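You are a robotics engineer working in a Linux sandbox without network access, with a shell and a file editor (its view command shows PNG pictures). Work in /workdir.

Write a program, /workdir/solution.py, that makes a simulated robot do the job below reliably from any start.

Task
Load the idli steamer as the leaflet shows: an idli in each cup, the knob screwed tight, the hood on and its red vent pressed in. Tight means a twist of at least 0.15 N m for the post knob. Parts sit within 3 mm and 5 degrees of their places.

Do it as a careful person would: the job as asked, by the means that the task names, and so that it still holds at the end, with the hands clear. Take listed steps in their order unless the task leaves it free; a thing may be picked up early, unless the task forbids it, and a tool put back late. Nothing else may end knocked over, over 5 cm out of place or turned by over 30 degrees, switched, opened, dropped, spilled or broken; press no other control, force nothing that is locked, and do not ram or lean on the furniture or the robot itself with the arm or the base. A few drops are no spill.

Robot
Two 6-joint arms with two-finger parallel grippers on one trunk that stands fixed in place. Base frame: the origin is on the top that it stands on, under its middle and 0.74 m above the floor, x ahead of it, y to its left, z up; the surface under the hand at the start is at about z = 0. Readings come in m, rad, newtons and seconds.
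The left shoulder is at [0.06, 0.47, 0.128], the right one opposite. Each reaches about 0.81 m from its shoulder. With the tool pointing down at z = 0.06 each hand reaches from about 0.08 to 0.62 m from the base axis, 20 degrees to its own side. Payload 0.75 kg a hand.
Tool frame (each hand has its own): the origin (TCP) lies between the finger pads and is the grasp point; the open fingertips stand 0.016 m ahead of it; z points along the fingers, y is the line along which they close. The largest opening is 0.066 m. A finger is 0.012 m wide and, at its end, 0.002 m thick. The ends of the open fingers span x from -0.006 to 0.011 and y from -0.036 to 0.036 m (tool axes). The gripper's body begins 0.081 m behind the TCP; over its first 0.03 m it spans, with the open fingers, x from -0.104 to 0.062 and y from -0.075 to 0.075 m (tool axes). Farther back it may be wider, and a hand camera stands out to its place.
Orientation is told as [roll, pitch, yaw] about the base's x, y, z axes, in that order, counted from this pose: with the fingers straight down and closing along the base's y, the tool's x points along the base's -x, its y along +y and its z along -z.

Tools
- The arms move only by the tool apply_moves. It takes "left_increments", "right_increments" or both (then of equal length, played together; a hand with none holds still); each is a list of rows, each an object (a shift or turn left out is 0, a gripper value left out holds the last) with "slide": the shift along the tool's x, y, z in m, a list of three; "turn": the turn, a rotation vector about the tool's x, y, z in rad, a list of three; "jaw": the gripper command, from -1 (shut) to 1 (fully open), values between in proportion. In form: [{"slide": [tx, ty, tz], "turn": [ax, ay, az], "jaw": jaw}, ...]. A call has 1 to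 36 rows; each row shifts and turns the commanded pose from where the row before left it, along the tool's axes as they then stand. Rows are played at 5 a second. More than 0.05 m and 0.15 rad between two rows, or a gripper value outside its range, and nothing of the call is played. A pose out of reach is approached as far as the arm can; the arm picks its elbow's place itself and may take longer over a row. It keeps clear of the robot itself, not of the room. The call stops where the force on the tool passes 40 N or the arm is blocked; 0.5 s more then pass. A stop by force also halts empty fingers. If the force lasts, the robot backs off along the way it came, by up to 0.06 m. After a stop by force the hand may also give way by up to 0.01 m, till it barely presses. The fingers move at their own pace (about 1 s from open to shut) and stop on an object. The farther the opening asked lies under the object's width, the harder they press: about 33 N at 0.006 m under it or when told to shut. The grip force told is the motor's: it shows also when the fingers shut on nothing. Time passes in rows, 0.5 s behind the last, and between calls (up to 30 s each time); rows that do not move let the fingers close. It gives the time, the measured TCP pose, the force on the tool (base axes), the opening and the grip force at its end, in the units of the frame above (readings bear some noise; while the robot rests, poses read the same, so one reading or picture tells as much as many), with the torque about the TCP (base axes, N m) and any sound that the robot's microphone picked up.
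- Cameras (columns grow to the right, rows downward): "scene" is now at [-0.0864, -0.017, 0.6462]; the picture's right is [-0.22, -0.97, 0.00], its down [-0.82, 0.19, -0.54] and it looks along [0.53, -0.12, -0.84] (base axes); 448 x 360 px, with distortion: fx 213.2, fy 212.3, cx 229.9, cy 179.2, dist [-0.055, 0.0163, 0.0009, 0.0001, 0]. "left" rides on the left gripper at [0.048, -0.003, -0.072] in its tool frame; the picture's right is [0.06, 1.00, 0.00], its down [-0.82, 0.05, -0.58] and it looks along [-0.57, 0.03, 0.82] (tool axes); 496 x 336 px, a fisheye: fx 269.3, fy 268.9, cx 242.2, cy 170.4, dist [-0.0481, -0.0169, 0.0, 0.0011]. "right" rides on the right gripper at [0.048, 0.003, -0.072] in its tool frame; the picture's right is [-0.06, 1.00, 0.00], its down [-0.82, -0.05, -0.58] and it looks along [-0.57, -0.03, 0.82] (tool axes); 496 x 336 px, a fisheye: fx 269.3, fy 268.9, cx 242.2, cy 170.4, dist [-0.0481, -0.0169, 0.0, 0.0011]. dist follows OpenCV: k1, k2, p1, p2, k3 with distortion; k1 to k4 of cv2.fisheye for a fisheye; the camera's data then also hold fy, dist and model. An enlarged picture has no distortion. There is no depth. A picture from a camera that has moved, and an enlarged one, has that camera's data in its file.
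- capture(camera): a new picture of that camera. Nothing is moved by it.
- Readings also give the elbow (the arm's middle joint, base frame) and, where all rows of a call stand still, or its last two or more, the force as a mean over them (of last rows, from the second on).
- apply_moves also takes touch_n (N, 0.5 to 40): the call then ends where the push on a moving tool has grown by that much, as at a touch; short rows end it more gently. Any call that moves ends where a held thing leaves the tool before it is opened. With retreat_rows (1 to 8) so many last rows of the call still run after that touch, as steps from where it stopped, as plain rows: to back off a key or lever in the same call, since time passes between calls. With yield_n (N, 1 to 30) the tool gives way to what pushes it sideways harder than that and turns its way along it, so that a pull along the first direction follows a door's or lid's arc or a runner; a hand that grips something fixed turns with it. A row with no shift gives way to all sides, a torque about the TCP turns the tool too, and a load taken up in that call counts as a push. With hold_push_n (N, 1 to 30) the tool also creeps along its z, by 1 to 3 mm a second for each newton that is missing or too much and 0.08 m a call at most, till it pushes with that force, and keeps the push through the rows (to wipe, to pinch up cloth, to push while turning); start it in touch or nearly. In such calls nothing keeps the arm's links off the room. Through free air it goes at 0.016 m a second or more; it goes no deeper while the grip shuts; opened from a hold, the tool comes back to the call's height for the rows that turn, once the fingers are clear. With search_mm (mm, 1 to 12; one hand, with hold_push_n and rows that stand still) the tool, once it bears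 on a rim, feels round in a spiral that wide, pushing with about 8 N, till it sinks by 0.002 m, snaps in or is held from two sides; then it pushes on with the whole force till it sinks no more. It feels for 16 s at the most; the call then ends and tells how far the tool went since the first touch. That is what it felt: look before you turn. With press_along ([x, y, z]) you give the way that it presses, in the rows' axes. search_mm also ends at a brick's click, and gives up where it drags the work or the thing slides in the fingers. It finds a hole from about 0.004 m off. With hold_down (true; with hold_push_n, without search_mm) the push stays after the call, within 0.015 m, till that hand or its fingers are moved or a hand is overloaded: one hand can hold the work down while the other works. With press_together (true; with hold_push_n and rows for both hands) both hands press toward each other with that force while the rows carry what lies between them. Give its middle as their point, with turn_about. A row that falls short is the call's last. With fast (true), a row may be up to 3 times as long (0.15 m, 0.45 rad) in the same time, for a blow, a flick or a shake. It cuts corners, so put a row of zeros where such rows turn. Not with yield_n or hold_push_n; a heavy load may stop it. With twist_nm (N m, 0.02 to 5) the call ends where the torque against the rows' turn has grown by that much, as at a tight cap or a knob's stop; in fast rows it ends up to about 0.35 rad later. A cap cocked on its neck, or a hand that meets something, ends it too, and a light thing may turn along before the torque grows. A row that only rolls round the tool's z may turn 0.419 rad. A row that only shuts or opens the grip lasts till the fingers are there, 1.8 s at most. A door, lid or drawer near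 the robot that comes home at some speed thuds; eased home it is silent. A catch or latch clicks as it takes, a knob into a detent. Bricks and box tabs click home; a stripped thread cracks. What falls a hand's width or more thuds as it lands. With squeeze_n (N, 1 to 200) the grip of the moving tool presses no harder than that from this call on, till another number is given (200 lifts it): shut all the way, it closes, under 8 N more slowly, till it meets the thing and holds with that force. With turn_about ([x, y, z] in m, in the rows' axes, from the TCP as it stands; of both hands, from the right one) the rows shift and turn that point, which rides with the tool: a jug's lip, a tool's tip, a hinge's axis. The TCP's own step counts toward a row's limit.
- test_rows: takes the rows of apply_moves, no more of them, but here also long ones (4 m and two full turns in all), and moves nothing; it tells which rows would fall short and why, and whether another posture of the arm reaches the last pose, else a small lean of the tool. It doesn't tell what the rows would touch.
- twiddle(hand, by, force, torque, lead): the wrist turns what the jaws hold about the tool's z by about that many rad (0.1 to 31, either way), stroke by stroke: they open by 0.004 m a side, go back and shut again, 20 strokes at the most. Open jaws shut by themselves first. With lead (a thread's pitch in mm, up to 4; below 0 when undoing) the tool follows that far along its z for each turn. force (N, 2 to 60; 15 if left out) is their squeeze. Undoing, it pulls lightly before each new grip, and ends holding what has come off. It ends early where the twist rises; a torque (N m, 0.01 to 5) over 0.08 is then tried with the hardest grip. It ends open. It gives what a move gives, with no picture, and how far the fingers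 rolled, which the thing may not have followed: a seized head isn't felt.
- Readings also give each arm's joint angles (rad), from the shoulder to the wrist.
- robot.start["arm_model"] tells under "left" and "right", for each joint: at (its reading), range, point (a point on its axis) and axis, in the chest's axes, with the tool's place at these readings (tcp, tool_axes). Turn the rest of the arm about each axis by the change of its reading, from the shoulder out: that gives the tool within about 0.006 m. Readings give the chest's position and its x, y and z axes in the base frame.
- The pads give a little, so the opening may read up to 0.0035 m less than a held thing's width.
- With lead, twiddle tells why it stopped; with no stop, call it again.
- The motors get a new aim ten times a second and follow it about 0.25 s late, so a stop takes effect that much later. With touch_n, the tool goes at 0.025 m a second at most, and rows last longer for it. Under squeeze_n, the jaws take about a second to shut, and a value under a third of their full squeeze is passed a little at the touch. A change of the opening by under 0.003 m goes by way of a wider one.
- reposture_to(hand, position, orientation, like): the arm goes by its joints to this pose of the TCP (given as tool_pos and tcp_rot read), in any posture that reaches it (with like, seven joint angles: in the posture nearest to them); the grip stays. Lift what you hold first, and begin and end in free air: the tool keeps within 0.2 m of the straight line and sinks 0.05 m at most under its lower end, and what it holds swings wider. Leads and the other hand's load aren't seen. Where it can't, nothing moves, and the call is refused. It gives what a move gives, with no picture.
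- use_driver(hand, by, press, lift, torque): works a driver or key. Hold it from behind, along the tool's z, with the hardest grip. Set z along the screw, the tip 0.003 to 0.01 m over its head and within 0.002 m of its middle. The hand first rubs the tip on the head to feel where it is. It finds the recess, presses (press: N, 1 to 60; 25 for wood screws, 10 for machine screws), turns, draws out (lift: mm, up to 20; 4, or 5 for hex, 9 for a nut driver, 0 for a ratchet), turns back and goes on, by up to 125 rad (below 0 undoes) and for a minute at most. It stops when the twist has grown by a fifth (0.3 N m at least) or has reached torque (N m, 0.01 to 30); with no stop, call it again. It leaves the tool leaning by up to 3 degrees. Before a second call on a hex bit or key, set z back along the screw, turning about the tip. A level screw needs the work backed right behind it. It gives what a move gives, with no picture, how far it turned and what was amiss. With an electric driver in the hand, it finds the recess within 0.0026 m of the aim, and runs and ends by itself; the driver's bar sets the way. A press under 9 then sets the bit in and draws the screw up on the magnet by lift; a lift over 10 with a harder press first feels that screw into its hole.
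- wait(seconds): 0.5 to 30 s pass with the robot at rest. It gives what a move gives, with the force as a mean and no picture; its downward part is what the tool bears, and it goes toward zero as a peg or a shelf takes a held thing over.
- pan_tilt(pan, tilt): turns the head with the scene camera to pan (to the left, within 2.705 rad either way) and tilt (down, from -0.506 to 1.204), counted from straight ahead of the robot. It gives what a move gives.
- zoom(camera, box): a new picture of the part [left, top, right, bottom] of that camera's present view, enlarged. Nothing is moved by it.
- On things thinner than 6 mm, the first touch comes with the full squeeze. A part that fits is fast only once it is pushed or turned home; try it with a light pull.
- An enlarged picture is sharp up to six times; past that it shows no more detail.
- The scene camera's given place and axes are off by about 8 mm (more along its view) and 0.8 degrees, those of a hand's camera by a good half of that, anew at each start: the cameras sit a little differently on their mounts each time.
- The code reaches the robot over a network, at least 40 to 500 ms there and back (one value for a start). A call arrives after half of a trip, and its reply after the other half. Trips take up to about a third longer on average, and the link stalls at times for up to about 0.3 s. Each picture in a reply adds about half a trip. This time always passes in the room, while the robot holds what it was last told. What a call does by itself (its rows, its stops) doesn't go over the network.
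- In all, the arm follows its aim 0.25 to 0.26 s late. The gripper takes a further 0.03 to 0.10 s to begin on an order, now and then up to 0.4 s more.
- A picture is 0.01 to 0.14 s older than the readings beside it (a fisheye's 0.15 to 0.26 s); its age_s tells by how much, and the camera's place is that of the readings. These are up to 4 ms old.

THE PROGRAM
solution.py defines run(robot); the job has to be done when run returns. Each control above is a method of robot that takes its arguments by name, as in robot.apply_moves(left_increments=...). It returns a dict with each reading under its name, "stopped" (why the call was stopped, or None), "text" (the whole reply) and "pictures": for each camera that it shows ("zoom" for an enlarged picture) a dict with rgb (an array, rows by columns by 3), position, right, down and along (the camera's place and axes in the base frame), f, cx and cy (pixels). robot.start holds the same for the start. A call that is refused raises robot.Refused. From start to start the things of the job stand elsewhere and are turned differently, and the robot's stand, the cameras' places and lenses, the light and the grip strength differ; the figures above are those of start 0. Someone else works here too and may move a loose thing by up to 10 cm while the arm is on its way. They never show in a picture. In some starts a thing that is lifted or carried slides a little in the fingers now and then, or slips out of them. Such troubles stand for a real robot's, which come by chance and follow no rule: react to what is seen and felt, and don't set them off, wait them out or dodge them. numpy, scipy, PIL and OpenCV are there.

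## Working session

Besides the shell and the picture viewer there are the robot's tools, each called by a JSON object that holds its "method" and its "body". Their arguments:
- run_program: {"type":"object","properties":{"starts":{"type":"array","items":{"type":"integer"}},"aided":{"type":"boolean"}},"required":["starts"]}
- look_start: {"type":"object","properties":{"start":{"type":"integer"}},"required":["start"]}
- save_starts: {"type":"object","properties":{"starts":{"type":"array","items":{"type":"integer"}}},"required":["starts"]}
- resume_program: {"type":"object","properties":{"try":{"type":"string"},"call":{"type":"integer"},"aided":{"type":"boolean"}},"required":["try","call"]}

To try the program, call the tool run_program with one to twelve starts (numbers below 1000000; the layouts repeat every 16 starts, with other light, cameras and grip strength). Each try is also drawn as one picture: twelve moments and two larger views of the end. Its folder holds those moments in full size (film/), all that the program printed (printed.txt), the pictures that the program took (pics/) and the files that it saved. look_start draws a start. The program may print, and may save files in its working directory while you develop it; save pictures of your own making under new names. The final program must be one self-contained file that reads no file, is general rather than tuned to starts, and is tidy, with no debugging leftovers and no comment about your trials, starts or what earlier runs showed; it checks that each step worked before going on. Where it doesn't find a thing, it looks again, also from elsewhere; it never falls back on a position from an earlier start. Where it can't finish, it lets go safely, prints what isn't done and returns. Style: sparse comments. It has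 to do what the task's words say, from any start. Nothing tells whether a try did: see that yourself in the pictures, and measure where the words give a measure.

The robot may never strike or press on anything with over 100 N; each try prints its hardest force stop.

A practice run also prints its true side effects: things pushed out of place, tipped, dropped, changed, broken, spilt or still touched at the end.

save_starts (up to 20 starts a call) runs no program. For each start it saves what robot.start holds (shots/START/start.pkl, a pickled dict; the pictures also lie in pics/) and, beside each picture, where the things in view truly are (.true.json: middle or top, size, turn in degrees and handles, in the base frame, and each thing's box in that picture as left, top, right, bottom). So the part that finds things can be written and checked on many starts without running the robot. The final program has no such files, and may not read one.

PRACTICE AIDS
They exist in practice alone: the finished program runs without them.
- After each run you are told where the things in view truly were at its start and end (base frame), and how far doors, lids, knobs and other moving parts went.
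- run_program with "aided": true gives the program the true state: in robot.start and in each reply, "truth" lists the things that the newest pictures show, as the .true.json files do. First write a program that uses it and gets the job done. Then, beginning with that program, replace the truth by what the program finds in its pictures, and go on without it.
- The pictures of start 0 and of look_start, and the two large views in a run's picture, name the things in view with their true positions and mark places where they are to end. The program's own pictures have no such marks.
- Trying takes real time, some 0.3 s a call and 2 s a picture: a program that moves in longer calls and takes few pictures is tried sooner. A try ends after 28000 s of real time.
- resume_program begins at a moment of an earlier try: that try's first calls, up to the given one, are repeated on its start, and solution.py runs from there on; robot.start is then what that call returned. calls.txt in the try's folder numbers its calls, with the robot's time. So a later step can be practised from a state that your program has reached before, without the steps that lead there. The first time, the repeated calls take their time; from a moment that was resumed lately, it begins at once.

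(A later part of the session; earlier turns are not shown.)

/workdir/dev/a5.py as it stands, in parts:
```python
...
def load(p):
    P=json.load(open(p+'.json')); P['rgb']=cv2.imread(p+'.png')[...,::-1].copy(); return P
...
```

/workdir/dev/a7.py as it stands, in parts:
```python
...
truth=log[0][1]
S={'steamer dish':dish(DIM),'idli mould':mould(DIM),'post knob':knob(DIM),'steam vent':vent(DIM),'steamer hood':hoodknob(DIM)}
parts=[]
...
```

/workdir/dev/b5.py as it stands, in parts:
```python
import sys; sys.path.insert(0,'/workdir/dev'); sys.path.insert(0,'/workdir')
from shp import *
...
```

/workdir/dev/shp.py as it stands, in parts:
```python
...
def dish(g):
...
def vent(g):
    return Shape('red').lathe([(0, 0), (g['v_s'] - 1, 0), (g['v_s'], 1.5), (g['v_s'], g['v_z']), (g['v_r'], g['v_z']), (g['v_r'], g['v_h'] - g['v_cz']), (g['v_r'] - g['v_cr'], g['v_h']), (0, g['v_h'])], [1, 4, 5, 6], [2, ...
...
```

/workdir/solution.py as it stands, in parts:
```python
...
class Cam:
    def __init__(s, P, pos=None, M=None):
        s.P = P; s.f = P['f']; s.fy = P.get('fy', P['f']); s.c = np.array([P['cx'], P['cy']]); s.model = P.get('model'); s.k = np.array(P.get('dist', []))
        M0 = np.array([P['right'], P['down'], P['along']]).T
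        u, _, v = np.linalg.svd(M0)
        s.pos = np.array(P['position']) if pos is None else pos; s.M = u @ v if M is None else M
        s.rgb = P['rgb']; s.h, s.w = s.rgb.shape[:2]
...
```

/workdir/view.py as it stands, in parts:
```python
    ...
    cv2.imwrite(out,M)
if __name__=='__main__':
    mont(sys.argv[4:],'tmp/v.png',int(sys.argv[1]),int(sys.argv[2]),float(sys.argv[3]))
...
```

```bash
mkdir -p /workdir/src && cd /workdir
cat > src/p1_geom.py <<'EOF'
"""Loads the idli steamer: moulds and idlis tier by tier, then the knob, the hood and its vent."""
import itertools

import cv2
import numpy as np
from scipy.optimize import least_squares
from scipy.spatial.transform import Rotation

MM = 1e-3
rad = np.radians
EYE = np.eye(4)
DOWN = np.diag([-1., 1, -1, 1])


# ---------------------------------------------------------------- geometry

def shift(x=0., y=0., z=0.):
    p = np.stack(np.broadcast_arrays(x, y, z), -1)
    T = np.tile(EYE, p.shape[:-1] + (1, 1))
    T[..., :3, 3] = p
    return T


def turn(axis, angle):
    T = np.tile(EYE, np.shape(angle) + (1, 1))
    i, j = {'x': (1, 2), 'y': (2, 0), 'z': (0, 1)}[axis]
    T[..., i, i] = T[..., j, j] = np.cos(angle)
    T[..., j, i] = np.sin(angle)
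    T[..., i, j] = -np.sin(angle)
    return T


def step(d):
    T = shift(*d[:3])
    T[:3, :3] = cv2.Rodrigues(np.array(d[3:6], float))[0]
    return T


def gap(T):
    return np.r_[T[:3, 3], Rotation.from_matrix(T[:3, :3]).as_rotvec()]


def put(T, X):
    return np.asarray(X) @ np.swapaxes(T[..., :3, :3], -1, -2) + (T[..., None, :3, 3] if T.ndim > 2 else T[:3, 3])


inv = np.linalg.inv


def norm(v):
    return np.linalg.norm(v, axis=-1)


def unit(v):
    return v / (norm(v)[..., None] + 1e-12)


def wrap(a, period=2 * np.pi):
    return (a + period / 2) % period - period / 2


def ramp(x, a, b):
    return np.clip((x - a) / (b - a), 0, 1)


def circle(n):
    a = np.arange(n) * 2 * np.pi / n
    return np.c_[np.cos(a), np.sin(a), 0 * a]


def heading(T):
    return np.arctan2(T[..., 1, 0] - T[..., 0, 1], T[..., 0, 0] + T[..., 1, 1])


def lean(T):
    return np.arccos(np.clip(T[..., 2, 2], -1, 1))


def upright(T):
    return shift(*T[:3, 3]) @ turn('z', heading(T))


def hand(yaw, tilt):
    """Fingers down, then tipped forward by tilt toward the direction yaw."""
    return turn('z', yaw) @ turn('y', -tilt) @ DOWN


def between(A, B, u):
    d = gap(inv(A) @ B)
    return np.array([A @ step(d * t) for t in u])


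# -------------------------------------------------------------- kinematics

SHOULDER = {'left': np.array([.06, .47, .128]), 'right': np.array([.06, -.47, .128])}
UPPER, CRANK, FORE, WRIST = .3, .05955, .3, .1997
LOW = np.array([-3.05, -1.81, .035, -3.05, 0, -3.05])
HIGH = np.array([3.05, 1.22, 3.1, 3.05, 2.19, 3.05])
FLANGE = shift(WRIST) @ turn('y', np.pi / 2)


def elbow(q):
    return turn('z', q[..., 0]) @ turn('y', q[..., 1]) @ shift(CRANK, 0, UPPER) @ turn('y', q[..., 2] - np.pi / 2)


def forward(q):
    """Tool pose seen from the shoulder."""
    return elbow(q) @ shift(FORE) @ turn('x', q[..., 3]) @ turn('y', q[..., 4]) @ turn('x', q[..., 5]) @ FLANGE


def inverse(T):
    """Joint angles for a tool pose seen from the shoulder; NaN where it is out of reach."""
    W = T @ inv(FLANGE)
    x, y, z = np.moveaxis(W[..., :3, 3], -1, 0)
    r, a = np.hypot(x, y), np.hypot(CRANK, UPPER)
    d = np.hypot(r, z)
    with np.errstate(invalid='ignore'):
        rise = np.arctan2(z, r) + np.arccos((a * a + d * d - FORE ** 2) / (2 * a * d))
    swing, lift = np.arctan2(y, x), np.arctan2(UPPER, CRANK) - rise
    pitch = -np.arctan2(z - a * np.sin(rise), r - a * np.cos(rise))
    M = turn('y', -pitch) @ turn('z', -swing) @ W
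    return np.stack([swing, lift, pitch - lift + np.pi / 2, np.arctan2(M[..., 1, 0], -M[..., 2, 0]),
                     np.arccos(np.clip(M[..., 0, 0], -1, 1)), np.arctan2(M[..., 0, 1], M[..., 0, 2])], -1)


def strain(q):
    """Cost of a posture; infinite at a limit, at full stretch or with a straight wrist."""
    room = np.minimum(q - LOW, HIGH - q) - [.05, .05, .5, .1, .22, .1]
    cost = (ramp(room, .3, 0) ** 2).sum(-1) + .03 * (q[..., 3] ** 2 + q[..., 5] ** 2)
    return np.where((room > 0).all(-1), cost, np.inf)

EOF
cat > src/p4_arm.py <<'EOF'

# --------------------------------------------------------------------- arm

class Trouble(Exception):
    pass


SLIDING = np.array([2.2, 7.5, 6.3, 3.5, 3., 2.5]) * MM     # how far a moving joint trails its command
STICKING = np.array([6., 11., 9., 7.5, 8., 6.5]) * MM      # how far the command must lead to start it
SUBSETS = [list(c) for n in range(1, 7) for c in itertools.combinations(range(6), n)]
OPEN = .066


class Arm:
    """One arm, driven joint by joint with its friction and sag made up for.

    error holds the joints' zero errors, the misplacement of the arm's foot and that of its camera.
    """

    def __init__(self, robot, side):
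        self.robot, self.side = robot, side
        self.foot = shift(*SHOULDER[side])
        self.error = np.zeros(18)
        self.read(robot.start)
        self.mount = inv(self.foot @ forward(self.q)) @ stated_pose(robot.start['pictures'][side])
        self.command, self.bias = self.q.copy(), np.zeros(6)
        self.load = self.grip = None

    def read(self, reply):
        self.reply = reply
        self.width = reply[self.side + '_width']
        q = np.delete(reply[self.side + '_joint angles'], 2) * ([-1, 1, 1, -1, 1, -1] if self.side == 'left' else 1)
        T = shift(*reply[self.side + '_tool_pos'])
        T[:3, :3] = Rotation.from_euler('xyz', reply[self.side + '_tcp_rot']).as_matrix()
        other = inverse(inv(self.foot) @ T @ DOWN)
        self.q = (q + other) / 2 if np.abs(other - q).max() < .02 else q

    def tool(self, q=None, error=None):
        error = self.error if error is None else error
        return self.foot @ step(error[6:12]) @ forward((self.q if q is None else q) + error[:6])

    def lens(self, error=None):
        return self.mount @ step((self.error if error is None else error)[12:])

    def joints(self, T):
        return inverse(inv(self.foot @ step(self.error[6:12])) @ T) - self.error[:6]

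    def call(self, rows, **options):
        for i in range(0, len(rows), 36):
            self.read(self.robot.apply_moves(**{self.side + '_increments': rows[i:i + 36]}, **options))
            if self.reply['stopped']:
                self.resync()
                return False
        return True

    def resync(self):
        self.command, self.bias = self.q.copy(), np.zeros(6)

    def play(self, commands, jaw=None, **options):
        T = forward(np.vstack([self.command, commands]))
        rows = [{'slide': d[:3].tolist(), 'turn': d[3:].tolist()} for d in map(gap, inv(T[:-1]) @ T[1:])]
        if jaw is not None:
            rows[0]['jaw'] = jaw
        self.command = commands[-1]
        return self.call(rows, **options)

    def follow(self, path, free=True, **options):
        """Runs through the joint readings in path, a row each. free: nothing is touched on the way."""
        way, turned, last, commands = np.zeros(6), self.q.copy(), self.q, []
        for q in path:
            now = np.where(np.abs(q - last) > 4e-4, np.sign(q - last), way)
            turned = np.where(now != way, last, turned)
            way, last = now, np.where(np.abs(q - last) > 4e-4, q, last)
            commands.append(q + self.bias + SLIDING * way)
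        if not self.play(np.array(commands), **options):
            return False
        lead = self.command - self.q
        if free:
            slid = np.abs(path[-1] - turned) > .008
            self.bias = np.where(slid, .2 * self.bias + .8 * (lead - SLIDING * way),
                                 np.clip(self.bias, lead - STICKING, lead + STICKING))
        return True

    def paced(self, path, speed):
        """Rows along a joint path that ease in and out."""
        T = forward(path)
        spin = np.arccos(np.clip(((T[1:, :3, :3] * T[:-1, :3, :3]).sum((1, 2)) - 1) / 2, -1, 1))
        rate = min(.55, 4 * speed + .1)
        cost = np.max([norm(np.diff(T[:, :3, 3], axis=0)) / speed, spin / rate,
                       np.abs(np.diff(path, axis=0)).max(1) / (1.6 * rate)], 0)
        along = np.r_[0, np.cumsum(cost + 1e-9)]
        ease = min(4, int(along[-1] * 5))
        pace = np.convolve(np.ones(int(np.ceil(along[-1] * 5))), np.ones(ease + 1))
        at = np.cumsum(pace) / pace.sum() * along[-1]
        return np.array([np.interp(at, along, column) for column in path.T]).T

    def straight(self, *goals):
        """Joint paths of straight moves from here through the goals."""
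        poses = [self.tool(), *goals]
        return [self.joints(between(A, B, np.linspace(0, 1, 12))) for A, B in zip(poses, poses[1:])]

    def slide(self, *goals, speed=.06, **options):
        legs = self.straight(*goals)
        if not all(smooth(leg) for leg in legs):
            raise Trouble('a straight move is out of reach')
        return self.follow(np.vstack([self.paced(leg, speed) for leg in legs]), **options)

    def settle(self, goal, point, slack, tries=7):
        """Nudges single joints till the tool's point and axes are within slack (across, up, angle) of goal."""
        weight = 1 / np.repeat(slack, [2, 1, 3])

        def miss(q):
            T = self.tool(q)
            return weight * np.r_[put(goal, point) - put(T, point), gap(goal @ inv(T))[3:]]

        for attempt in range(tries):
            e = miss(self.q)
            if norm(e) < 1 + .08 * attempt:
                return True
            J = np.array([(e - miss(self.q + d * 1e-4)) / 1e-4 for d in np.eye(6)]).T
            options = []
            for some in SUBSETS:
                A, d = J[:, some], np.zeros(6)
                d[some] = np.linalg.solve(A.T @ A + 2e3 * np.eye(len(some)), A.T @ e)
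                d = np.sign(d) * np.maximum(np.abs(d), STICKING - SLIDING)
                options.append((np.sum((J @ d - e) ** 2) + np.sum((A * .0015) ** 2), d))
            d = min(options, key=lambda option: option[0])[1]
            before, way = self.q, np.sign(d)
            if not self.play(np.tile(before + d + self.bias + SLIDING * way, (2, 1))):
                return False
            slid = (self.q - before) * way > .0015
            lead = self.command - self.q - SLIDING * way
            self.bias = np.clip(np.where(slid, .3 * self.bias + .7 * lead, self.bias + .002 * way),
                                self.bias - .006, self.bias + .006)
        return norm(miss(self.q)) < 1.6

    def jaws(self, width, **options):
        return self.call([{'jaw': float(np.clip(2 * width / OPEN - 1, -1, 1))}, {}], **options)

    def picture(self, points=None):
        """A picture from this hand, enlarged round the given points."""
        pose = self.tool() @ self.lens()
        wide = Cam(self.robot.start['pictures'][self.side], pose)
        box = None if points is None else wide.box(points)
        if box is None:
            cam = Cam(self.robot.capture(camera=self.side)['pictures'][self.side], pose)
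        else:
            cam = Cam(self.robot.zoom(camera=self.side, box=box)['pictures']['zoom'], pose)
        cam.limit(wide)
        cam.q, cam.width = self.q, self.width
        for finger in finger_hulls(self.width):
            cam.cover(put(self.tool(), finger))
        return cam


def smooth(path):
    return bool(np.isfinite(path).all() and np.abs(np.diff(path, axis=0)).max() < .7
                and (path > LOW + [0, 0, .3, 0, .08, 0]).all() and (path < HIGH).all())

EOF
cat > src/p5_plan.py <<'EOF'

# ---------------------------------------------------------------- clearance

def block(near, far, pitch=9):
    """Points on the faces between two rectangles, each given as (x0, x1, y0, y1, z) in mm."""
    near, far = np.array(near, float), np.array(far, float)
    size = np.abs([max(near[1] - near[0], far[1] - far[0]), max(near[3] - near[2], far[3] - far[2]), far[4] - near[4]])
    u = np.stack(np.meshgrid(*[np.linspace(0, 1, int(s / pitch) + 2) for s in size]), -1).reshape(-1, 3)
    u = u[((u == 0) | (u == 1)).any(1)]
    r = near + u[:, 2:] * (far - near)
    return np.c_[r[:, 0] + u[:, 0] * (r[:, 1] - r[:, 0]), r[:, 2] + u[:, 1] * (r[:, 3] - r[:, 2]), r[:, 4]] * MM


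FINGER = np.vstack([block((-5, 5, 0, 1.5, 16), (-10, 8, 1.5, 7.5, 1), 5), block((-12, 10, 2, 10, -6), (-27, 20, 5, 25, -45), 12),
                    block((-22, 20, 5, 25, -57), (-20, 20, 5, 25, -68), 14)])
BODY = np.vstack([block((-17, 17, -75, 75, -70), (-19, 19, -75, 75, -92), 12), block((-31, 31, -35, 35, -88), (-40, 16, -20, 20, -130), 14),
                  block((30, 42, -3, 3, -79), (30, 42, -3, 3, -85)),
                  put(shift(.048, 0, -.072) @ turn('y', rad(-35)), block((-7, 7, -7, 7, 2), (-7, 7, -7, 7, -14))),
                  put(shift(-.0825, 0, -.1046) @ turn('y', rad(25)), block((-21, 21, -21, 21, 0), (-45, 45, -21, 21, -23), 11)[:0]),
                  put(shift(-.0825, 0, -.1046) @ turn('y', rad(25)), block((-21, 21, -21, 21, 0), (-21, 21, -21, 21, -23), 11)),
                  block((-62, -45, -12, 12, -112), (-62, -45, -12, 12, -128), 12)])
FIXTURES = [(0, 0, .055, .05), (0, 0, .035, 1.)] + [
    column for x, y, _ in SHOULDER.values() for column in ((x, y, .1, .02), (x, y, .065, .15), (x - .11, y, .07, .075))]
LEAFLET_LEAN, LEAFLET_HEIGHT = rad(14), .29


def finger_points(width):
    side = FINGER + [0, width / 2, 0]
    return side, side * [1, -1, 1]


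def finger_hulls(width):
    side = np.vstack([block((-5, 5, 0, 1.5, 16), (-26, 18, 6, 26, -45), 3) + [0, width / 2, 0]])
    return side, side * [1, -1, 1]


class Space:
    """What the arms must keep clear of: upright columns (x, y, radius, top) and leaning leaflets (x, y0, y1)."""

    def __init__(self, columns, leaflets):
        self.columns, self.leaflets = np.array(FIXTURES + list(columns), float), leaflets

    def distance(self, X, reach=.07):
        x, y, z = np.moveaxis(X, -1, 0)
        d = z + .002
        low, high = X.reshape(-1, 3).min(0), X.reshape(-1, 3).max(0)
        for cx, cy, r, top in self.columns:
            if top + reach > low[2] and norm(np.clip([cx, cy], low[:2], high[:2]) - [cx, cy]) < r + reach:
                d = np.minimum(d, outside(np.hypot(x - cx, y - cy) - r, z - top))
        for x0, y0, y1 in self.leaflets:
            face = (x0 - x) * np.cos(LEAFLET_LEAN) + z * np.sin(LEAFLET_LEAN)
            d = np.minimum(d, outside(outside(face, z - LEAFLET_HEIGHT), np.maximum(y0 - y, y - y1)))
        return d

    def margin(self, arm, q, width, least=0., load=None):
        """Clearance of each posture, as a share of the room that its tightest point should have."""
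        tool = arm.tool(q)
        points = np.vstack([*finger_points(width), BODY] + ([] if load is None else [load]))
        wanted = np.maximum(np.clip(.002 + .11 * (.016 - points[:, 2]), .002, .012), least)
        share = (self.distance(put(tool, points)) / wanted).min(-1)
        wrist = put(tool, [[0, 0, -.145], [0, 0, -.17], [0, 0, -.2]])
        fore = put(arm.foot @ elbow(q), np.outer(np.linspace(.1, .28, 7), [1, 0, 0]))
        return np.minimum(share, ((self.distance(np.concatenate([wrist, fore], -2)) - .036) / .018).min(-1))

    def cost(self, arm, poses, width):
        """poses: for each candidate the tool poses that it passes through."""
        q = arm.joints(poses)
        cost = strain(q).max(-1)
        cost[~(np.abs(np.diff(q, axis=-2)).max((-1, -2)) < 1.2)] = np.inf
        fit = np.isfinite(cost)
        if fit.any():
            share = self.margin(arm, q[fit].reshape(-1, 6), width).reshape(fit.sum(), -1).min(-1)
            cost[fit] += np.where(share > .3, 3 / np.clip(share, .3, 1.6) ** 2 - 3 / 1.6 ** 2, np.inf)
        return cost

    def route(self, arm, goal, width, load=None):
        """Joint paths up, across and down to goal, as low as there is room for."""
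        start, best = arm.tool(), (0, None)
        z0, z1 = start[2, 3], goal[2, 3]
        for height in [min(z0, z1), *np.arange(min(z0, z1) + .025, .43, .025)]:
            ends = [next((T for T in shift(0, 0, np.linspace(max(height - z, 0), 0, 6)) @ P
                          if np.isfinite(strain(arm.joints(T)))), P) for P, z in ((start, z0), (goal, z1))]
            up, _, down = arm.straight(*ends, goal)
            for across in crossings(arm, up[-1], down[0], height):
                if all(map(smooth, (up, across, down))):
                    share = self.margin(arm, across, width, .015, load)
                    # The ends may be tighter than is asked of the way between them.
                    near = [np.clip(s + 12 * norm(arm.tool(across)[:, :3, 3] - P[:3, 3]) + .6 * norm(across - q), .05, 1)
                            for s, P, q in ((.8 * share[0], start, up[0]), (.8 * share[-1], goal, down[-1]))]
                    score = (share / np.minimum(*near)).min()
                    if score > best[0]:
                        best = score, [leg for leg in (up, across, down) if np.ptp(leg, axis=0).max() > 1e-3]
                    if score >= 1:
                        return best[1]
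        if best[0] < .55:
            raise Trouble('no clear way for the %s arm' % arm.side)
        return best[1]


def outside(a, b):
    return np.hypot(np.maximum(a, 0), np.maximum(b, 0)) + np.minimum(np.maximum(a, b), 0)


def crossings(arm, q0, q1, height):
    """Ways from one posture to another: swinging round the shoulder, joint by joint, and drawn in on the way."""
    u = np.linspace(0, 1, 25)[:, None]
    ends = []
    for T in arm.tool(np.array([q0, q1])):
        x, y, z = T[:3, 3] - arm.foot[:3, 3]
        yaw, tilt, roll = Rotation.from_matrix((T @ DOWN)[:3, :3]).as_euler('ZYX')
        ends.append(np.array([np.arctan2(y, x), np.hypot(x, y), z, wrap(yaw - np.arctan2(y, x)), tilt, roll]))
    for inward in (0, .08, .16):
        az, r, z, yaw, tilt, roll = (ends[0] + u * (ends[1] - ends[0])).T
        arc = np.minimum(1, 1.6 * np.sin(np.pi * u[:, 0])) * (inward > 0)
        r, z = r - inward * arc, z + arc * np.maximum(height - arm.foot[2, 3] - z, 0)
        yield arm.joints(arm.foot @ turn('z', az) @ shift(r, 0, z) @ turn('z', yaw) @ turn('y', tilt) @ turn('x', roll) @ DOWN)
        if not inward:
            yield q0 + u * (q1 - q0)

EOF
sed -i '/block((-21, 21, -21, 21, 0), (-45, 45/d' src/p5_plan.py
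cat > dev/c1.py <<'EOF'
import sys,json,pickle,time; sys.path.insert(0,'/workdir')
src=''.join(open('/workdir/src/'+f).read() for f in ('p1_geom.py','p4_arm.py','p5_plan.py'))
exec(src)
np.set_printoptions(linewidth=200,suppress=True,precision=2)
def stated_pose(P):
    T=shift(*P['position']); u,_,v=np.linalg.svd(np.c_[P['right'],P['down'],P['along']]); T[:3,:3]=u@v; return T
COL=dict(dish=[(0,0,89,27),(0,0,7.5,140),(0,0,4.2,157)],mould=[(0,0,64,7),(0,0,14.4,42)]+[(*(42.9*c[:2]),31,7) for c in -circle(3)],idli=[(0,0,26.5,15),(0,0,18,22)],knob=[(0,0,14,22)],vent=[(0,0,13,24)],hood=[(0,0,84,137),(0,0,73,149),(0,0,62,157),(0,0,14.5,176)])
def cols(kind,T): return [(*put(T,[x*MM,y*MM,0])[:2],r*MM,T[2,3]+h*MM) for x,y,r,h in COL[kind]]
GR=dict(idli=(14.3,12),mould=(31,6),knob=(12,10),vent=(17,12),hood=(169.5,9))
YAW=rad(np.arange(0,360,7.5))
def grasps(kind,tilts):
    z,d=GR[kind]; y,t=np.meshgrid(YAW,rad(tilts)); return shift(0,0,z*MM)@hand(y,t)@shift(0,0,-d*MM)
LX=[.565,.545,.545,.515,.59,.59,.535,.555,.565,.525,.585,.515,.52,.59,.555,.52]
LY=[-.2,-.14,-.06,-.04,-.07,-.11,-.06,-.07,-.1,-.05,-.11,-.05,-.04,-.1,-.07,-.06]
class R: pass
def layout(s):
    st=pickle.load(open(f'/workdir/shots/{s}/start.pkl','rb')); r=R(); r.start=st
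    th=[]
    for c in ('scene','left','right'):
      for t in json.load(open(f'/workdir/shots/{s}/pics/000_{c}.true.json'))['things']:
        k={'steamer dish':'dish','idli mould':'mould','idli':'idli','post knob':'knob','steam vent':'vent','steamer hood':'hood'}[t['name']]
        T=shift(*t['centre'][:2],max(t['foot_top_z'][0],0))@turn('z',rad(t['yaw']+90))@shift(.0049 if k=='mould' else 0)
        if not any(norm(T[:3,3]-U[:3,3])<.005 for _,U in th): th.append((k,T))
    return r,th,[(LX[s],LY[s]-.4,LY[s]),(LX[s],.2,.65)]
def best(c,tilts): 
    i,j=np.unravel_index(c.argmin(),c.shape); return '%5.1f(%3d,%3d)'%(c.min(),np.degrees(wrap(YAW[j])),tilts[i])
if __name__=='__main__':
  print(len(BODY),len(FINGER))
  for s in range(16):
    r,th,lf=layout(s); A=Arm(r,'right'); dish=[T for k,T in th if k=='dish'][0]; t0=time.time()
    base=[c for k,T in th if k in('dish','hood') for c in cols(k,T)]
    out=[]
    for lev in range(3):
        M=dish@shift(0,0,.019+.042*lev)
        for c in -circle(3):
            cup=M@shift(*(c[:2]*.0429),.0026); others=[x for d in -circle(3) if norm(d-c)>.1 for x in cols('idli',M@shift(*(d[:2]*.0429),.0026))]
            tilts=np.arange(-30,41,10); P=cup@grasps('idli',tilts)
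            sp=Space(base+cols('mould',M)+others,lf)
            cost=sp.cost(A,np.stack([P,P@shift(0,0,-.02),shift(0,0,.045)@P],-3),.061)
            out.append(best(cost,tilts))
    print(s,' '.join(out),'%.1fs'%(time.time()-t0))
EOF
python3 dev/c1.py
```

```text
478 162
0   0.0(127,-20)   0.0( -7,-20)   1.3(-82, 10)   0.0( 45, 20)   0.0( -7,-20)   0.1(104,-10)   0.0( 45, 20)   0.0(-14,-10)   0.0( 45,  0) 3.6s
1   0.0(127,-20)   0.0( -7,-20)   2.2(-104, 10)   0.0( 45, 20)   0.0( -7,-20)   0.1( 97,-10)   0.0( 45, 20)   0.0( 82, 10)   0.0( 45,  0) 3.5s
2   0.0(127,-20)   0.0( -7,-20)   1.4(-82, 10)   0.0( 45, 20)   0.0( 75, 20)   0.1( 15,-10)   0.0( 52, 30)   0.0( 82, 10)   0.0( 52,  0) 3.6s
3   0.0(127,-20)   0.0( -7,-20)   1.4(-157, 10)   0.0( 45, 20)   0.0( 75, 20)   0.1( 15,-10)   0.0( 52, 30)   0.0( 82, 10)   0.0( 52,  0) 3.4s
4   0.0(127,-20)   0.0( -7,-20)   2.2(-97, 10)   0.0( 45, 20)   0.0( 75, 20)   0.2(-97,  0)   0.0( 52, 30)   0.0( 82, 10)   0.0( 52, 10) 3.2s
5   0.0(127,-20)   0.0( -7,-20)   2.2(-104, 10)   0.0( 45, 20)   0.0( -7,-20)   0.1( 97,-10)   0.0( 45, 20)   0.0( 82, 10)   0.0( 45,  0) 3.5s
6   0.0(127,-20)   0.0( -7,-20)   2.3(-97, 10)   0.0( 45, 20)   0.0( 75, 20)   0.1( 97,-10)   0.0( 52, 30)   0.0( 82, 10)   0.0( 52,  0) 3.5s
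7   0.0(127,-20)   0.0( -7,-20)   2.3(-97, 10)   0.0( 45, 20)   0.0( 75, 20)   0.1( 97,-10)   0.0( 52, 30)   0.0( 82, 10)   0.0( 52,  0) 3.4s
8   0.0(127,-20)   0.0( -7,-20)   2.2(-104, 10)   0.0( 45, 20)   0.0( -7,-20)   0.1( 97,-10)   0.0( 45, 20)   0.0( 82, 10)   0.0( 45,  0) 3.4s
9   0.0(127,-20)   0.0( -7,-20)   2.3(-97, 10)   0.0( 45, 20)   0.0( 75, 20)   0.1( 97,-10)   0.0( 52, 30)   0.0( 82, 10)   0.0( 52,  0) 3.2s
10   0.0(127,-20)   0.0( -7,-20)   2.2(-104, 10)   0.0( 45, 20)   0.0( -7,-20)   0.1( 97,-10)   0.0( 45, 20)   0.0( 82, 10)   0.0( 45,  0) 3.4s
11   0.0(127,-20)   0.0( -7,-20)   2.3(-97, 10)   0.0( 45, 20)   0.0( 75, 20)   0.1( 97,-10)   0.0( 52, 30)   0.0( 82, 10)   0.0( 52,  0) 3.5s
12   0.0(127,-20)   0.0( -7,-20)   0.3(-165, 20)   0.0( 45, 20)   0.0( 75, 20)   0.0(112,-20)   0.0( 52, 30)   0.0( 82, 10)   0.0( 52,  0) 3.5s
13   0.0(127,-20)   0.0( -7,-20)   2.2(-104, 10)   0.0( 45, 20)   0.0( -7,-20)   0.1( 97,-10)   0.0( 45, 20)   0.0( 82, 10)   0.0( 45,  0) 3.3s
14   0.0(127,-20)   0.0( -7,-20)   2.3(-97, 10)   0.0( 45, 20)   0.0( 75, 20)   0.1( 97,-10)   0.0( 52, 30)   0.0( 82, 10)   0.0( 52,  0) 3.2s
15   0.0(127,-20)   0.0( -7,-20)   2.3(-97, 10)   0.0( 45, 20)   0.0( 75, 20)   0.1( 97,-10)   0.0( 52, 30)   0.0( 82, 10)   0.0( 52,  0) 3.6s
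```

```bash
cd /workdir && cat > dev/c2.py <<'EOF'
exec(open('/workdir/dev/c1.py').read().split("if __name__")[0])
r,th,lf=layout(6); A=Arm(r,'right'); dish=[T for k,T in th if k=='dish'][0]
base=[c for k,T in th if k in('dish','hood') for c in cols(k,T)]
M=dish@shift(0,0,.019); tilts=np.arange(-35,36,5)
for c in -circle(3)[2:]:
    cup=M@shift(*(c[:2]*.0429),.0026); P=cup@grasps('idli',tilts)
    cost=Space(base+cols('mould',M),lf).cost(A,np.stack([P,P@shift(0,0,-.02),shift(0,0,.045)@P],-3),.061)
    print('    '+''.join('%3d'%(np.degrees(y)/10) for y in YAW))
    for t,row in zip(tilts,cost): print('%3d '%t+''.join('  .' if not np.isfinite(v) else '%3d'%v for v in row))
for s in range(16):
    r,th,lf=layout(s); A=Arm(r,'right'); L=Arm(r,'left'); dish=[T for k,T in th if k=='dish'][0]
    full=cols('mould',dish@shift(0,0,.103))+[x for d in -circle(3) for x in cols('idli',dish@shift(*(d[:2]*.0429),.1056))]
    out={}
    for k,T in th:
        if k=='dish': continue
        rest=[c for k2,U in th if U is not T for c in cols(k2,U)]
        def f(tilts,extra,arm=A,rest=rest):
            P=T@grasps(k,tilts); return best(Space(rest+extra,lf).cost(arm,np.stack([P,P@shift(0,0,-.03),P@shift(0,0,-.06),shift(0,0,.03)@P],-3),.066),tilts)
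        if k=='idli':
            a,b=f(np.arange(-30,41,10),[]),f(np.arange(-30,41,10),full)
            if float(b[:5])>.5: out.setdefault(k,[]).append(a+b)
        if k in('knob','vent'):
            rest=[c for k2,U in th if U is not T and k2 in ('hood','dish') for c in cols(k2,U)]
            out[k]=[f(np.arange(-30,41,10),[]),f([0],full+(cols('hood',dish@shift(0,0,.02)) if k=='vent' else []),rest=rest)]
        if k=='mould': out.setdefault(k,[]).append(f([40,45,50],[])+f([0,10,20,30,40],[],L)[:5])
    print(s,' | '.join(k+' '+' '.join(out[k]) for k in ('mould','knob','vent','idli') if k in out))
EOF
python3 dev/c2.py
```

```text
      0  0  1  2  2  3  4  5  5  6  7  8  9  9 10 11 11 12 13 14 15 15 16 17 18 18 19 20 21 21 22 23 23 24 25 26 27 27 28 29 30 30 31 32 33 33 34 35
-35   .  .  .  .  .  .  .  .  .  .  .  .  .  .  .  .  .  .  .  .  .  .  .  .  .  .  .  .  .  .  .  .  .  .  .  .  .  .  .  .  .  .  .  .  .  .  .  .
-30   .  .  .  .  .  .  .  .  .  .  .  .  .  .  .  .  .  .  .  .  .  .  .  .  .  .  .  .  .  .  .  .  .  .  .  .  .  .  .  .  .  .  .  .  .  .  .  .
-25   .  .  .  .  .  .  .  .  .  .  .  .  .  .  .  .  .  .  .  .  .  .  .  .  .  .  .  .  .  .  .  .  .  .  .  .  .  .  .  .  .  .  .  .  .  .  .  .
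-20   .  .  .  .  .  .  .  .  .  .  .  .  .  .  .  .  .  .  .  .  .  .  .  .  .  .  .  .  .  .  .  .  .  .  .  .  .  .  .  .  .  .  .  .  .  .  .  .
-15   .  .  .  .  .  .  .  .  .  .  .  .  .  .  .  .  .  .  .  .  .  .  .  .  .  .  .  .  .  .  .  .  .  .  .  .  .  .  .  .  .  .  .  .  .  .  .  .
-10   .  .  .  .  .  .  .  .  .  .  .  .  7 21  .  .  .  .  .  .  .  .  .  .  .  .  .  .  .  .  .  .  .  .  .  .  .  .  .  .  .  .  .  .  .  .  .  .
 -5   .  .  .  .  .  .  .  .  .  .  .  .  7 18  .  .  .  .  .  .  .  .  .  .  .  .  .  .  .  .  .  .  .  .  .  .  .  .  .  .  .  .  .  .  .  .  .  .
  0   .  .  .  .  .  .  .  .  .  .  .  .  .  .  .  .  .  .  .  .  .  .  .  .  .  .  .  .  .  .  .  .  .  .  .  .  .  .  .  .  .  .  .  .  .  .  .  .
  5   .  .  .  .  .  .  .  .  .  .  .  .  .  .  .  .  .  .  .  .  .  .  .  .  .  .  . 18  6  8  .  .  .  8  7  7  6 18  .  .  .  .  .  .  .  .  .  .
 10   .  .  .  .  .  .  .  .  .  .  .  .  .  .  .  .  .  .  .  .  .  .  .  .  .  .  3  2 10  .  .  .  .  6  2  2  3 21  .  .  .  .  .  .  .  .  .  .
 15   .  .  .  .  .  .  .  .  .  .  .  .  .  .  .  .  .  .  .  .  .  .  .  .  . 14  1 13  .  .  .  .  .  .  5  4  .  .  .  .  .  .  .  .  .  .  .  .
 20   .  .  .  .  .  .  .  .  .  .  .  .  .  .  .  .  .  .  .  .  .  .  .  .  .  .  .  .  .  .  .  .  .  . 28  .  .  .  .  .  .  .  .  .  .  .  .  .
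 25   .  .  .  .  .  .  .  .  .  .  .  .  .  .  .  .  .  .  .  .  .  .  .  .  .  .  .  .  .  .  .  .  .  .  .  .  .  .  .  .  .  .  .  .  .  .  .  .
 30   .  .  .  .  .  .  .  .  .  .  .  .  .  .  .  .  .  .  .  .  .  .  .  .  .  .  .  .  .  .  .  .  .  .  .  .  .  .  .  .  .  .  .  .  .  .  .  .
 35   .  .  .  .  .  .  .  .  .  .  .  .  .  .  .  .  .  .  .  .  .  .  .  .  .  .  .  .  .  .  .  .  .  .  .  .  .  .  .  .  .  .  .  .  .  .  .  .
0 mould   0.1( 29, 40)  0.0   0.0( 15, 40)  0.0   6.3( 37, 50)  0.0 | knob   0.0(-75,-20)   0.0(-97,  0) | vent   0.0( 15, 30)   inf(  0,  0)
1 mould   0.1( 97, 40)  0.0   0.0( 37, 40)  0.0   inf(  0, 40)  0.0 | knob   0.0(-22,-20)   0.0(-22,  0) | vent   0.0(-75,-20)   0.0(-75,  0) | idli   0.0(-149, 30)  inf(  0,-30)
2 mould   0.1( 45, 40)  0.0   0.1( 37, 45)  0.0   inf(  0, 40)  0.0 | knob   0.0( 97,-20)   0.0( 97,  0) | vent   0.0( 67, 20)   inf(  0,  0)
3 mould   0.1( 97, 40)  0.0   0.1( 37, 45)  0.0   inf(  0, 40)  0.0 | knob   0.0( 15, 30)   inf(  0,  0) | vent   0.0(  0,-20)   0.7(-82,  0)
4 mould   0.1( 37, 40)  0.0   0.3( 45, 50)  0.0   inf(  0, 40)  0.0 | knob   0.0(-165,-30)   0.2(-165,  0) | vent   0.0(119, 20)   1.9( 29,  0)
5 mould   0.1( 97, 40)  0.0   0.0( 37, 40)  0.0   inf(  0, 40)  0.0 | knob   0.0(  7,-10)   0.0( 75,  0) | vent   0.0(-45, 10)   0.7(-127,  0)
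6 mould   0.1( 45, 40)  0.0   0.1( 37, 45)  0.0   inf(  0, 40)  0.0 | knob   0.0( 37,-30)   0.1(  7,  0) | vent   0.0(135,-20)   0.0(104,  0)
7 mould   0.1( 45, 40)  0.0   0.1( 37, 45)  0.0   inf(  0, 40)  0.0 | knob   0.0( 29, 10)   0.1(-52,  0) | vent   0.1(-90, 40)   inf(  0,  0)
8 mould   0.1( 97, 40)  0.0   0.0( 15, 40)  0.0   inf(  0, 40)  0.0 | knob   0.0(-29,-20)   0.0(-59,  0) | vent   0.4( 67,-30)   inf(  0,  0) | idli   0.0( 22, 20)  4.5(-142,  0)
9 mould   0.1( 45, 40)  0.0   0.1( 37, 45)  0.0   inf(  0, 40)  0.0 | knob   0.1( 67,-30)   inf(  0,  0) | vent   0.0(-29, 20)   0.3(127,  0)
10 mould   0.1(104, 40)  0.0   0.0( 59, 40)  0.0   inf(  0, 40)  0.0 | knob   0.0(119, 20)   1.2(-45,  0) | vent   0.0(-142,-30)   inf(  0,  0)
11 mould   0.1( 45, 40)  0.0   0.1( 37, 45)  0.0   inf(  0, 40)  0.0 | knob   0.0(-22,-10)   0.0(-22,  0) | vent   0.0(-29,-30)   0.3(-29,  0)
12 mould   0.1(104, 40)  0.0   0.1( 37, 45)  0.0   inf(  0, 40)  0.0 | knob   0.0(-165,-30)   0.3(-165,  0) | vent   0.1( -7,-30)   inf(  0,  0)
13 mould   0.1( 97, 40)  0.0   0.0( 37, 40)  0.0   inf(  0, 40)  0.0 | knob   0.0(-172,-20)   0.0(-172,  0) | vent   0.0(135,  0)   0.0(135,  0)
14 mould   0.1( 45, 40)  0.0   0.1( 37, 45)  0.0   inf(  0, 40)  0.0 | knob   0.0(-82, 10)   0.0(-75,  0) | vent   0.0( -7,-10)  10.3(127,  0)
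15 mould   0.1( 45, 40)  0.0   0.1( 37, 45)  0.0   inf(  0, 40)  0.0 | knob   0.0( 97,-10)   0.0(150,  0) | vent   0.0(135,-20)   0.0(135,  0)
```

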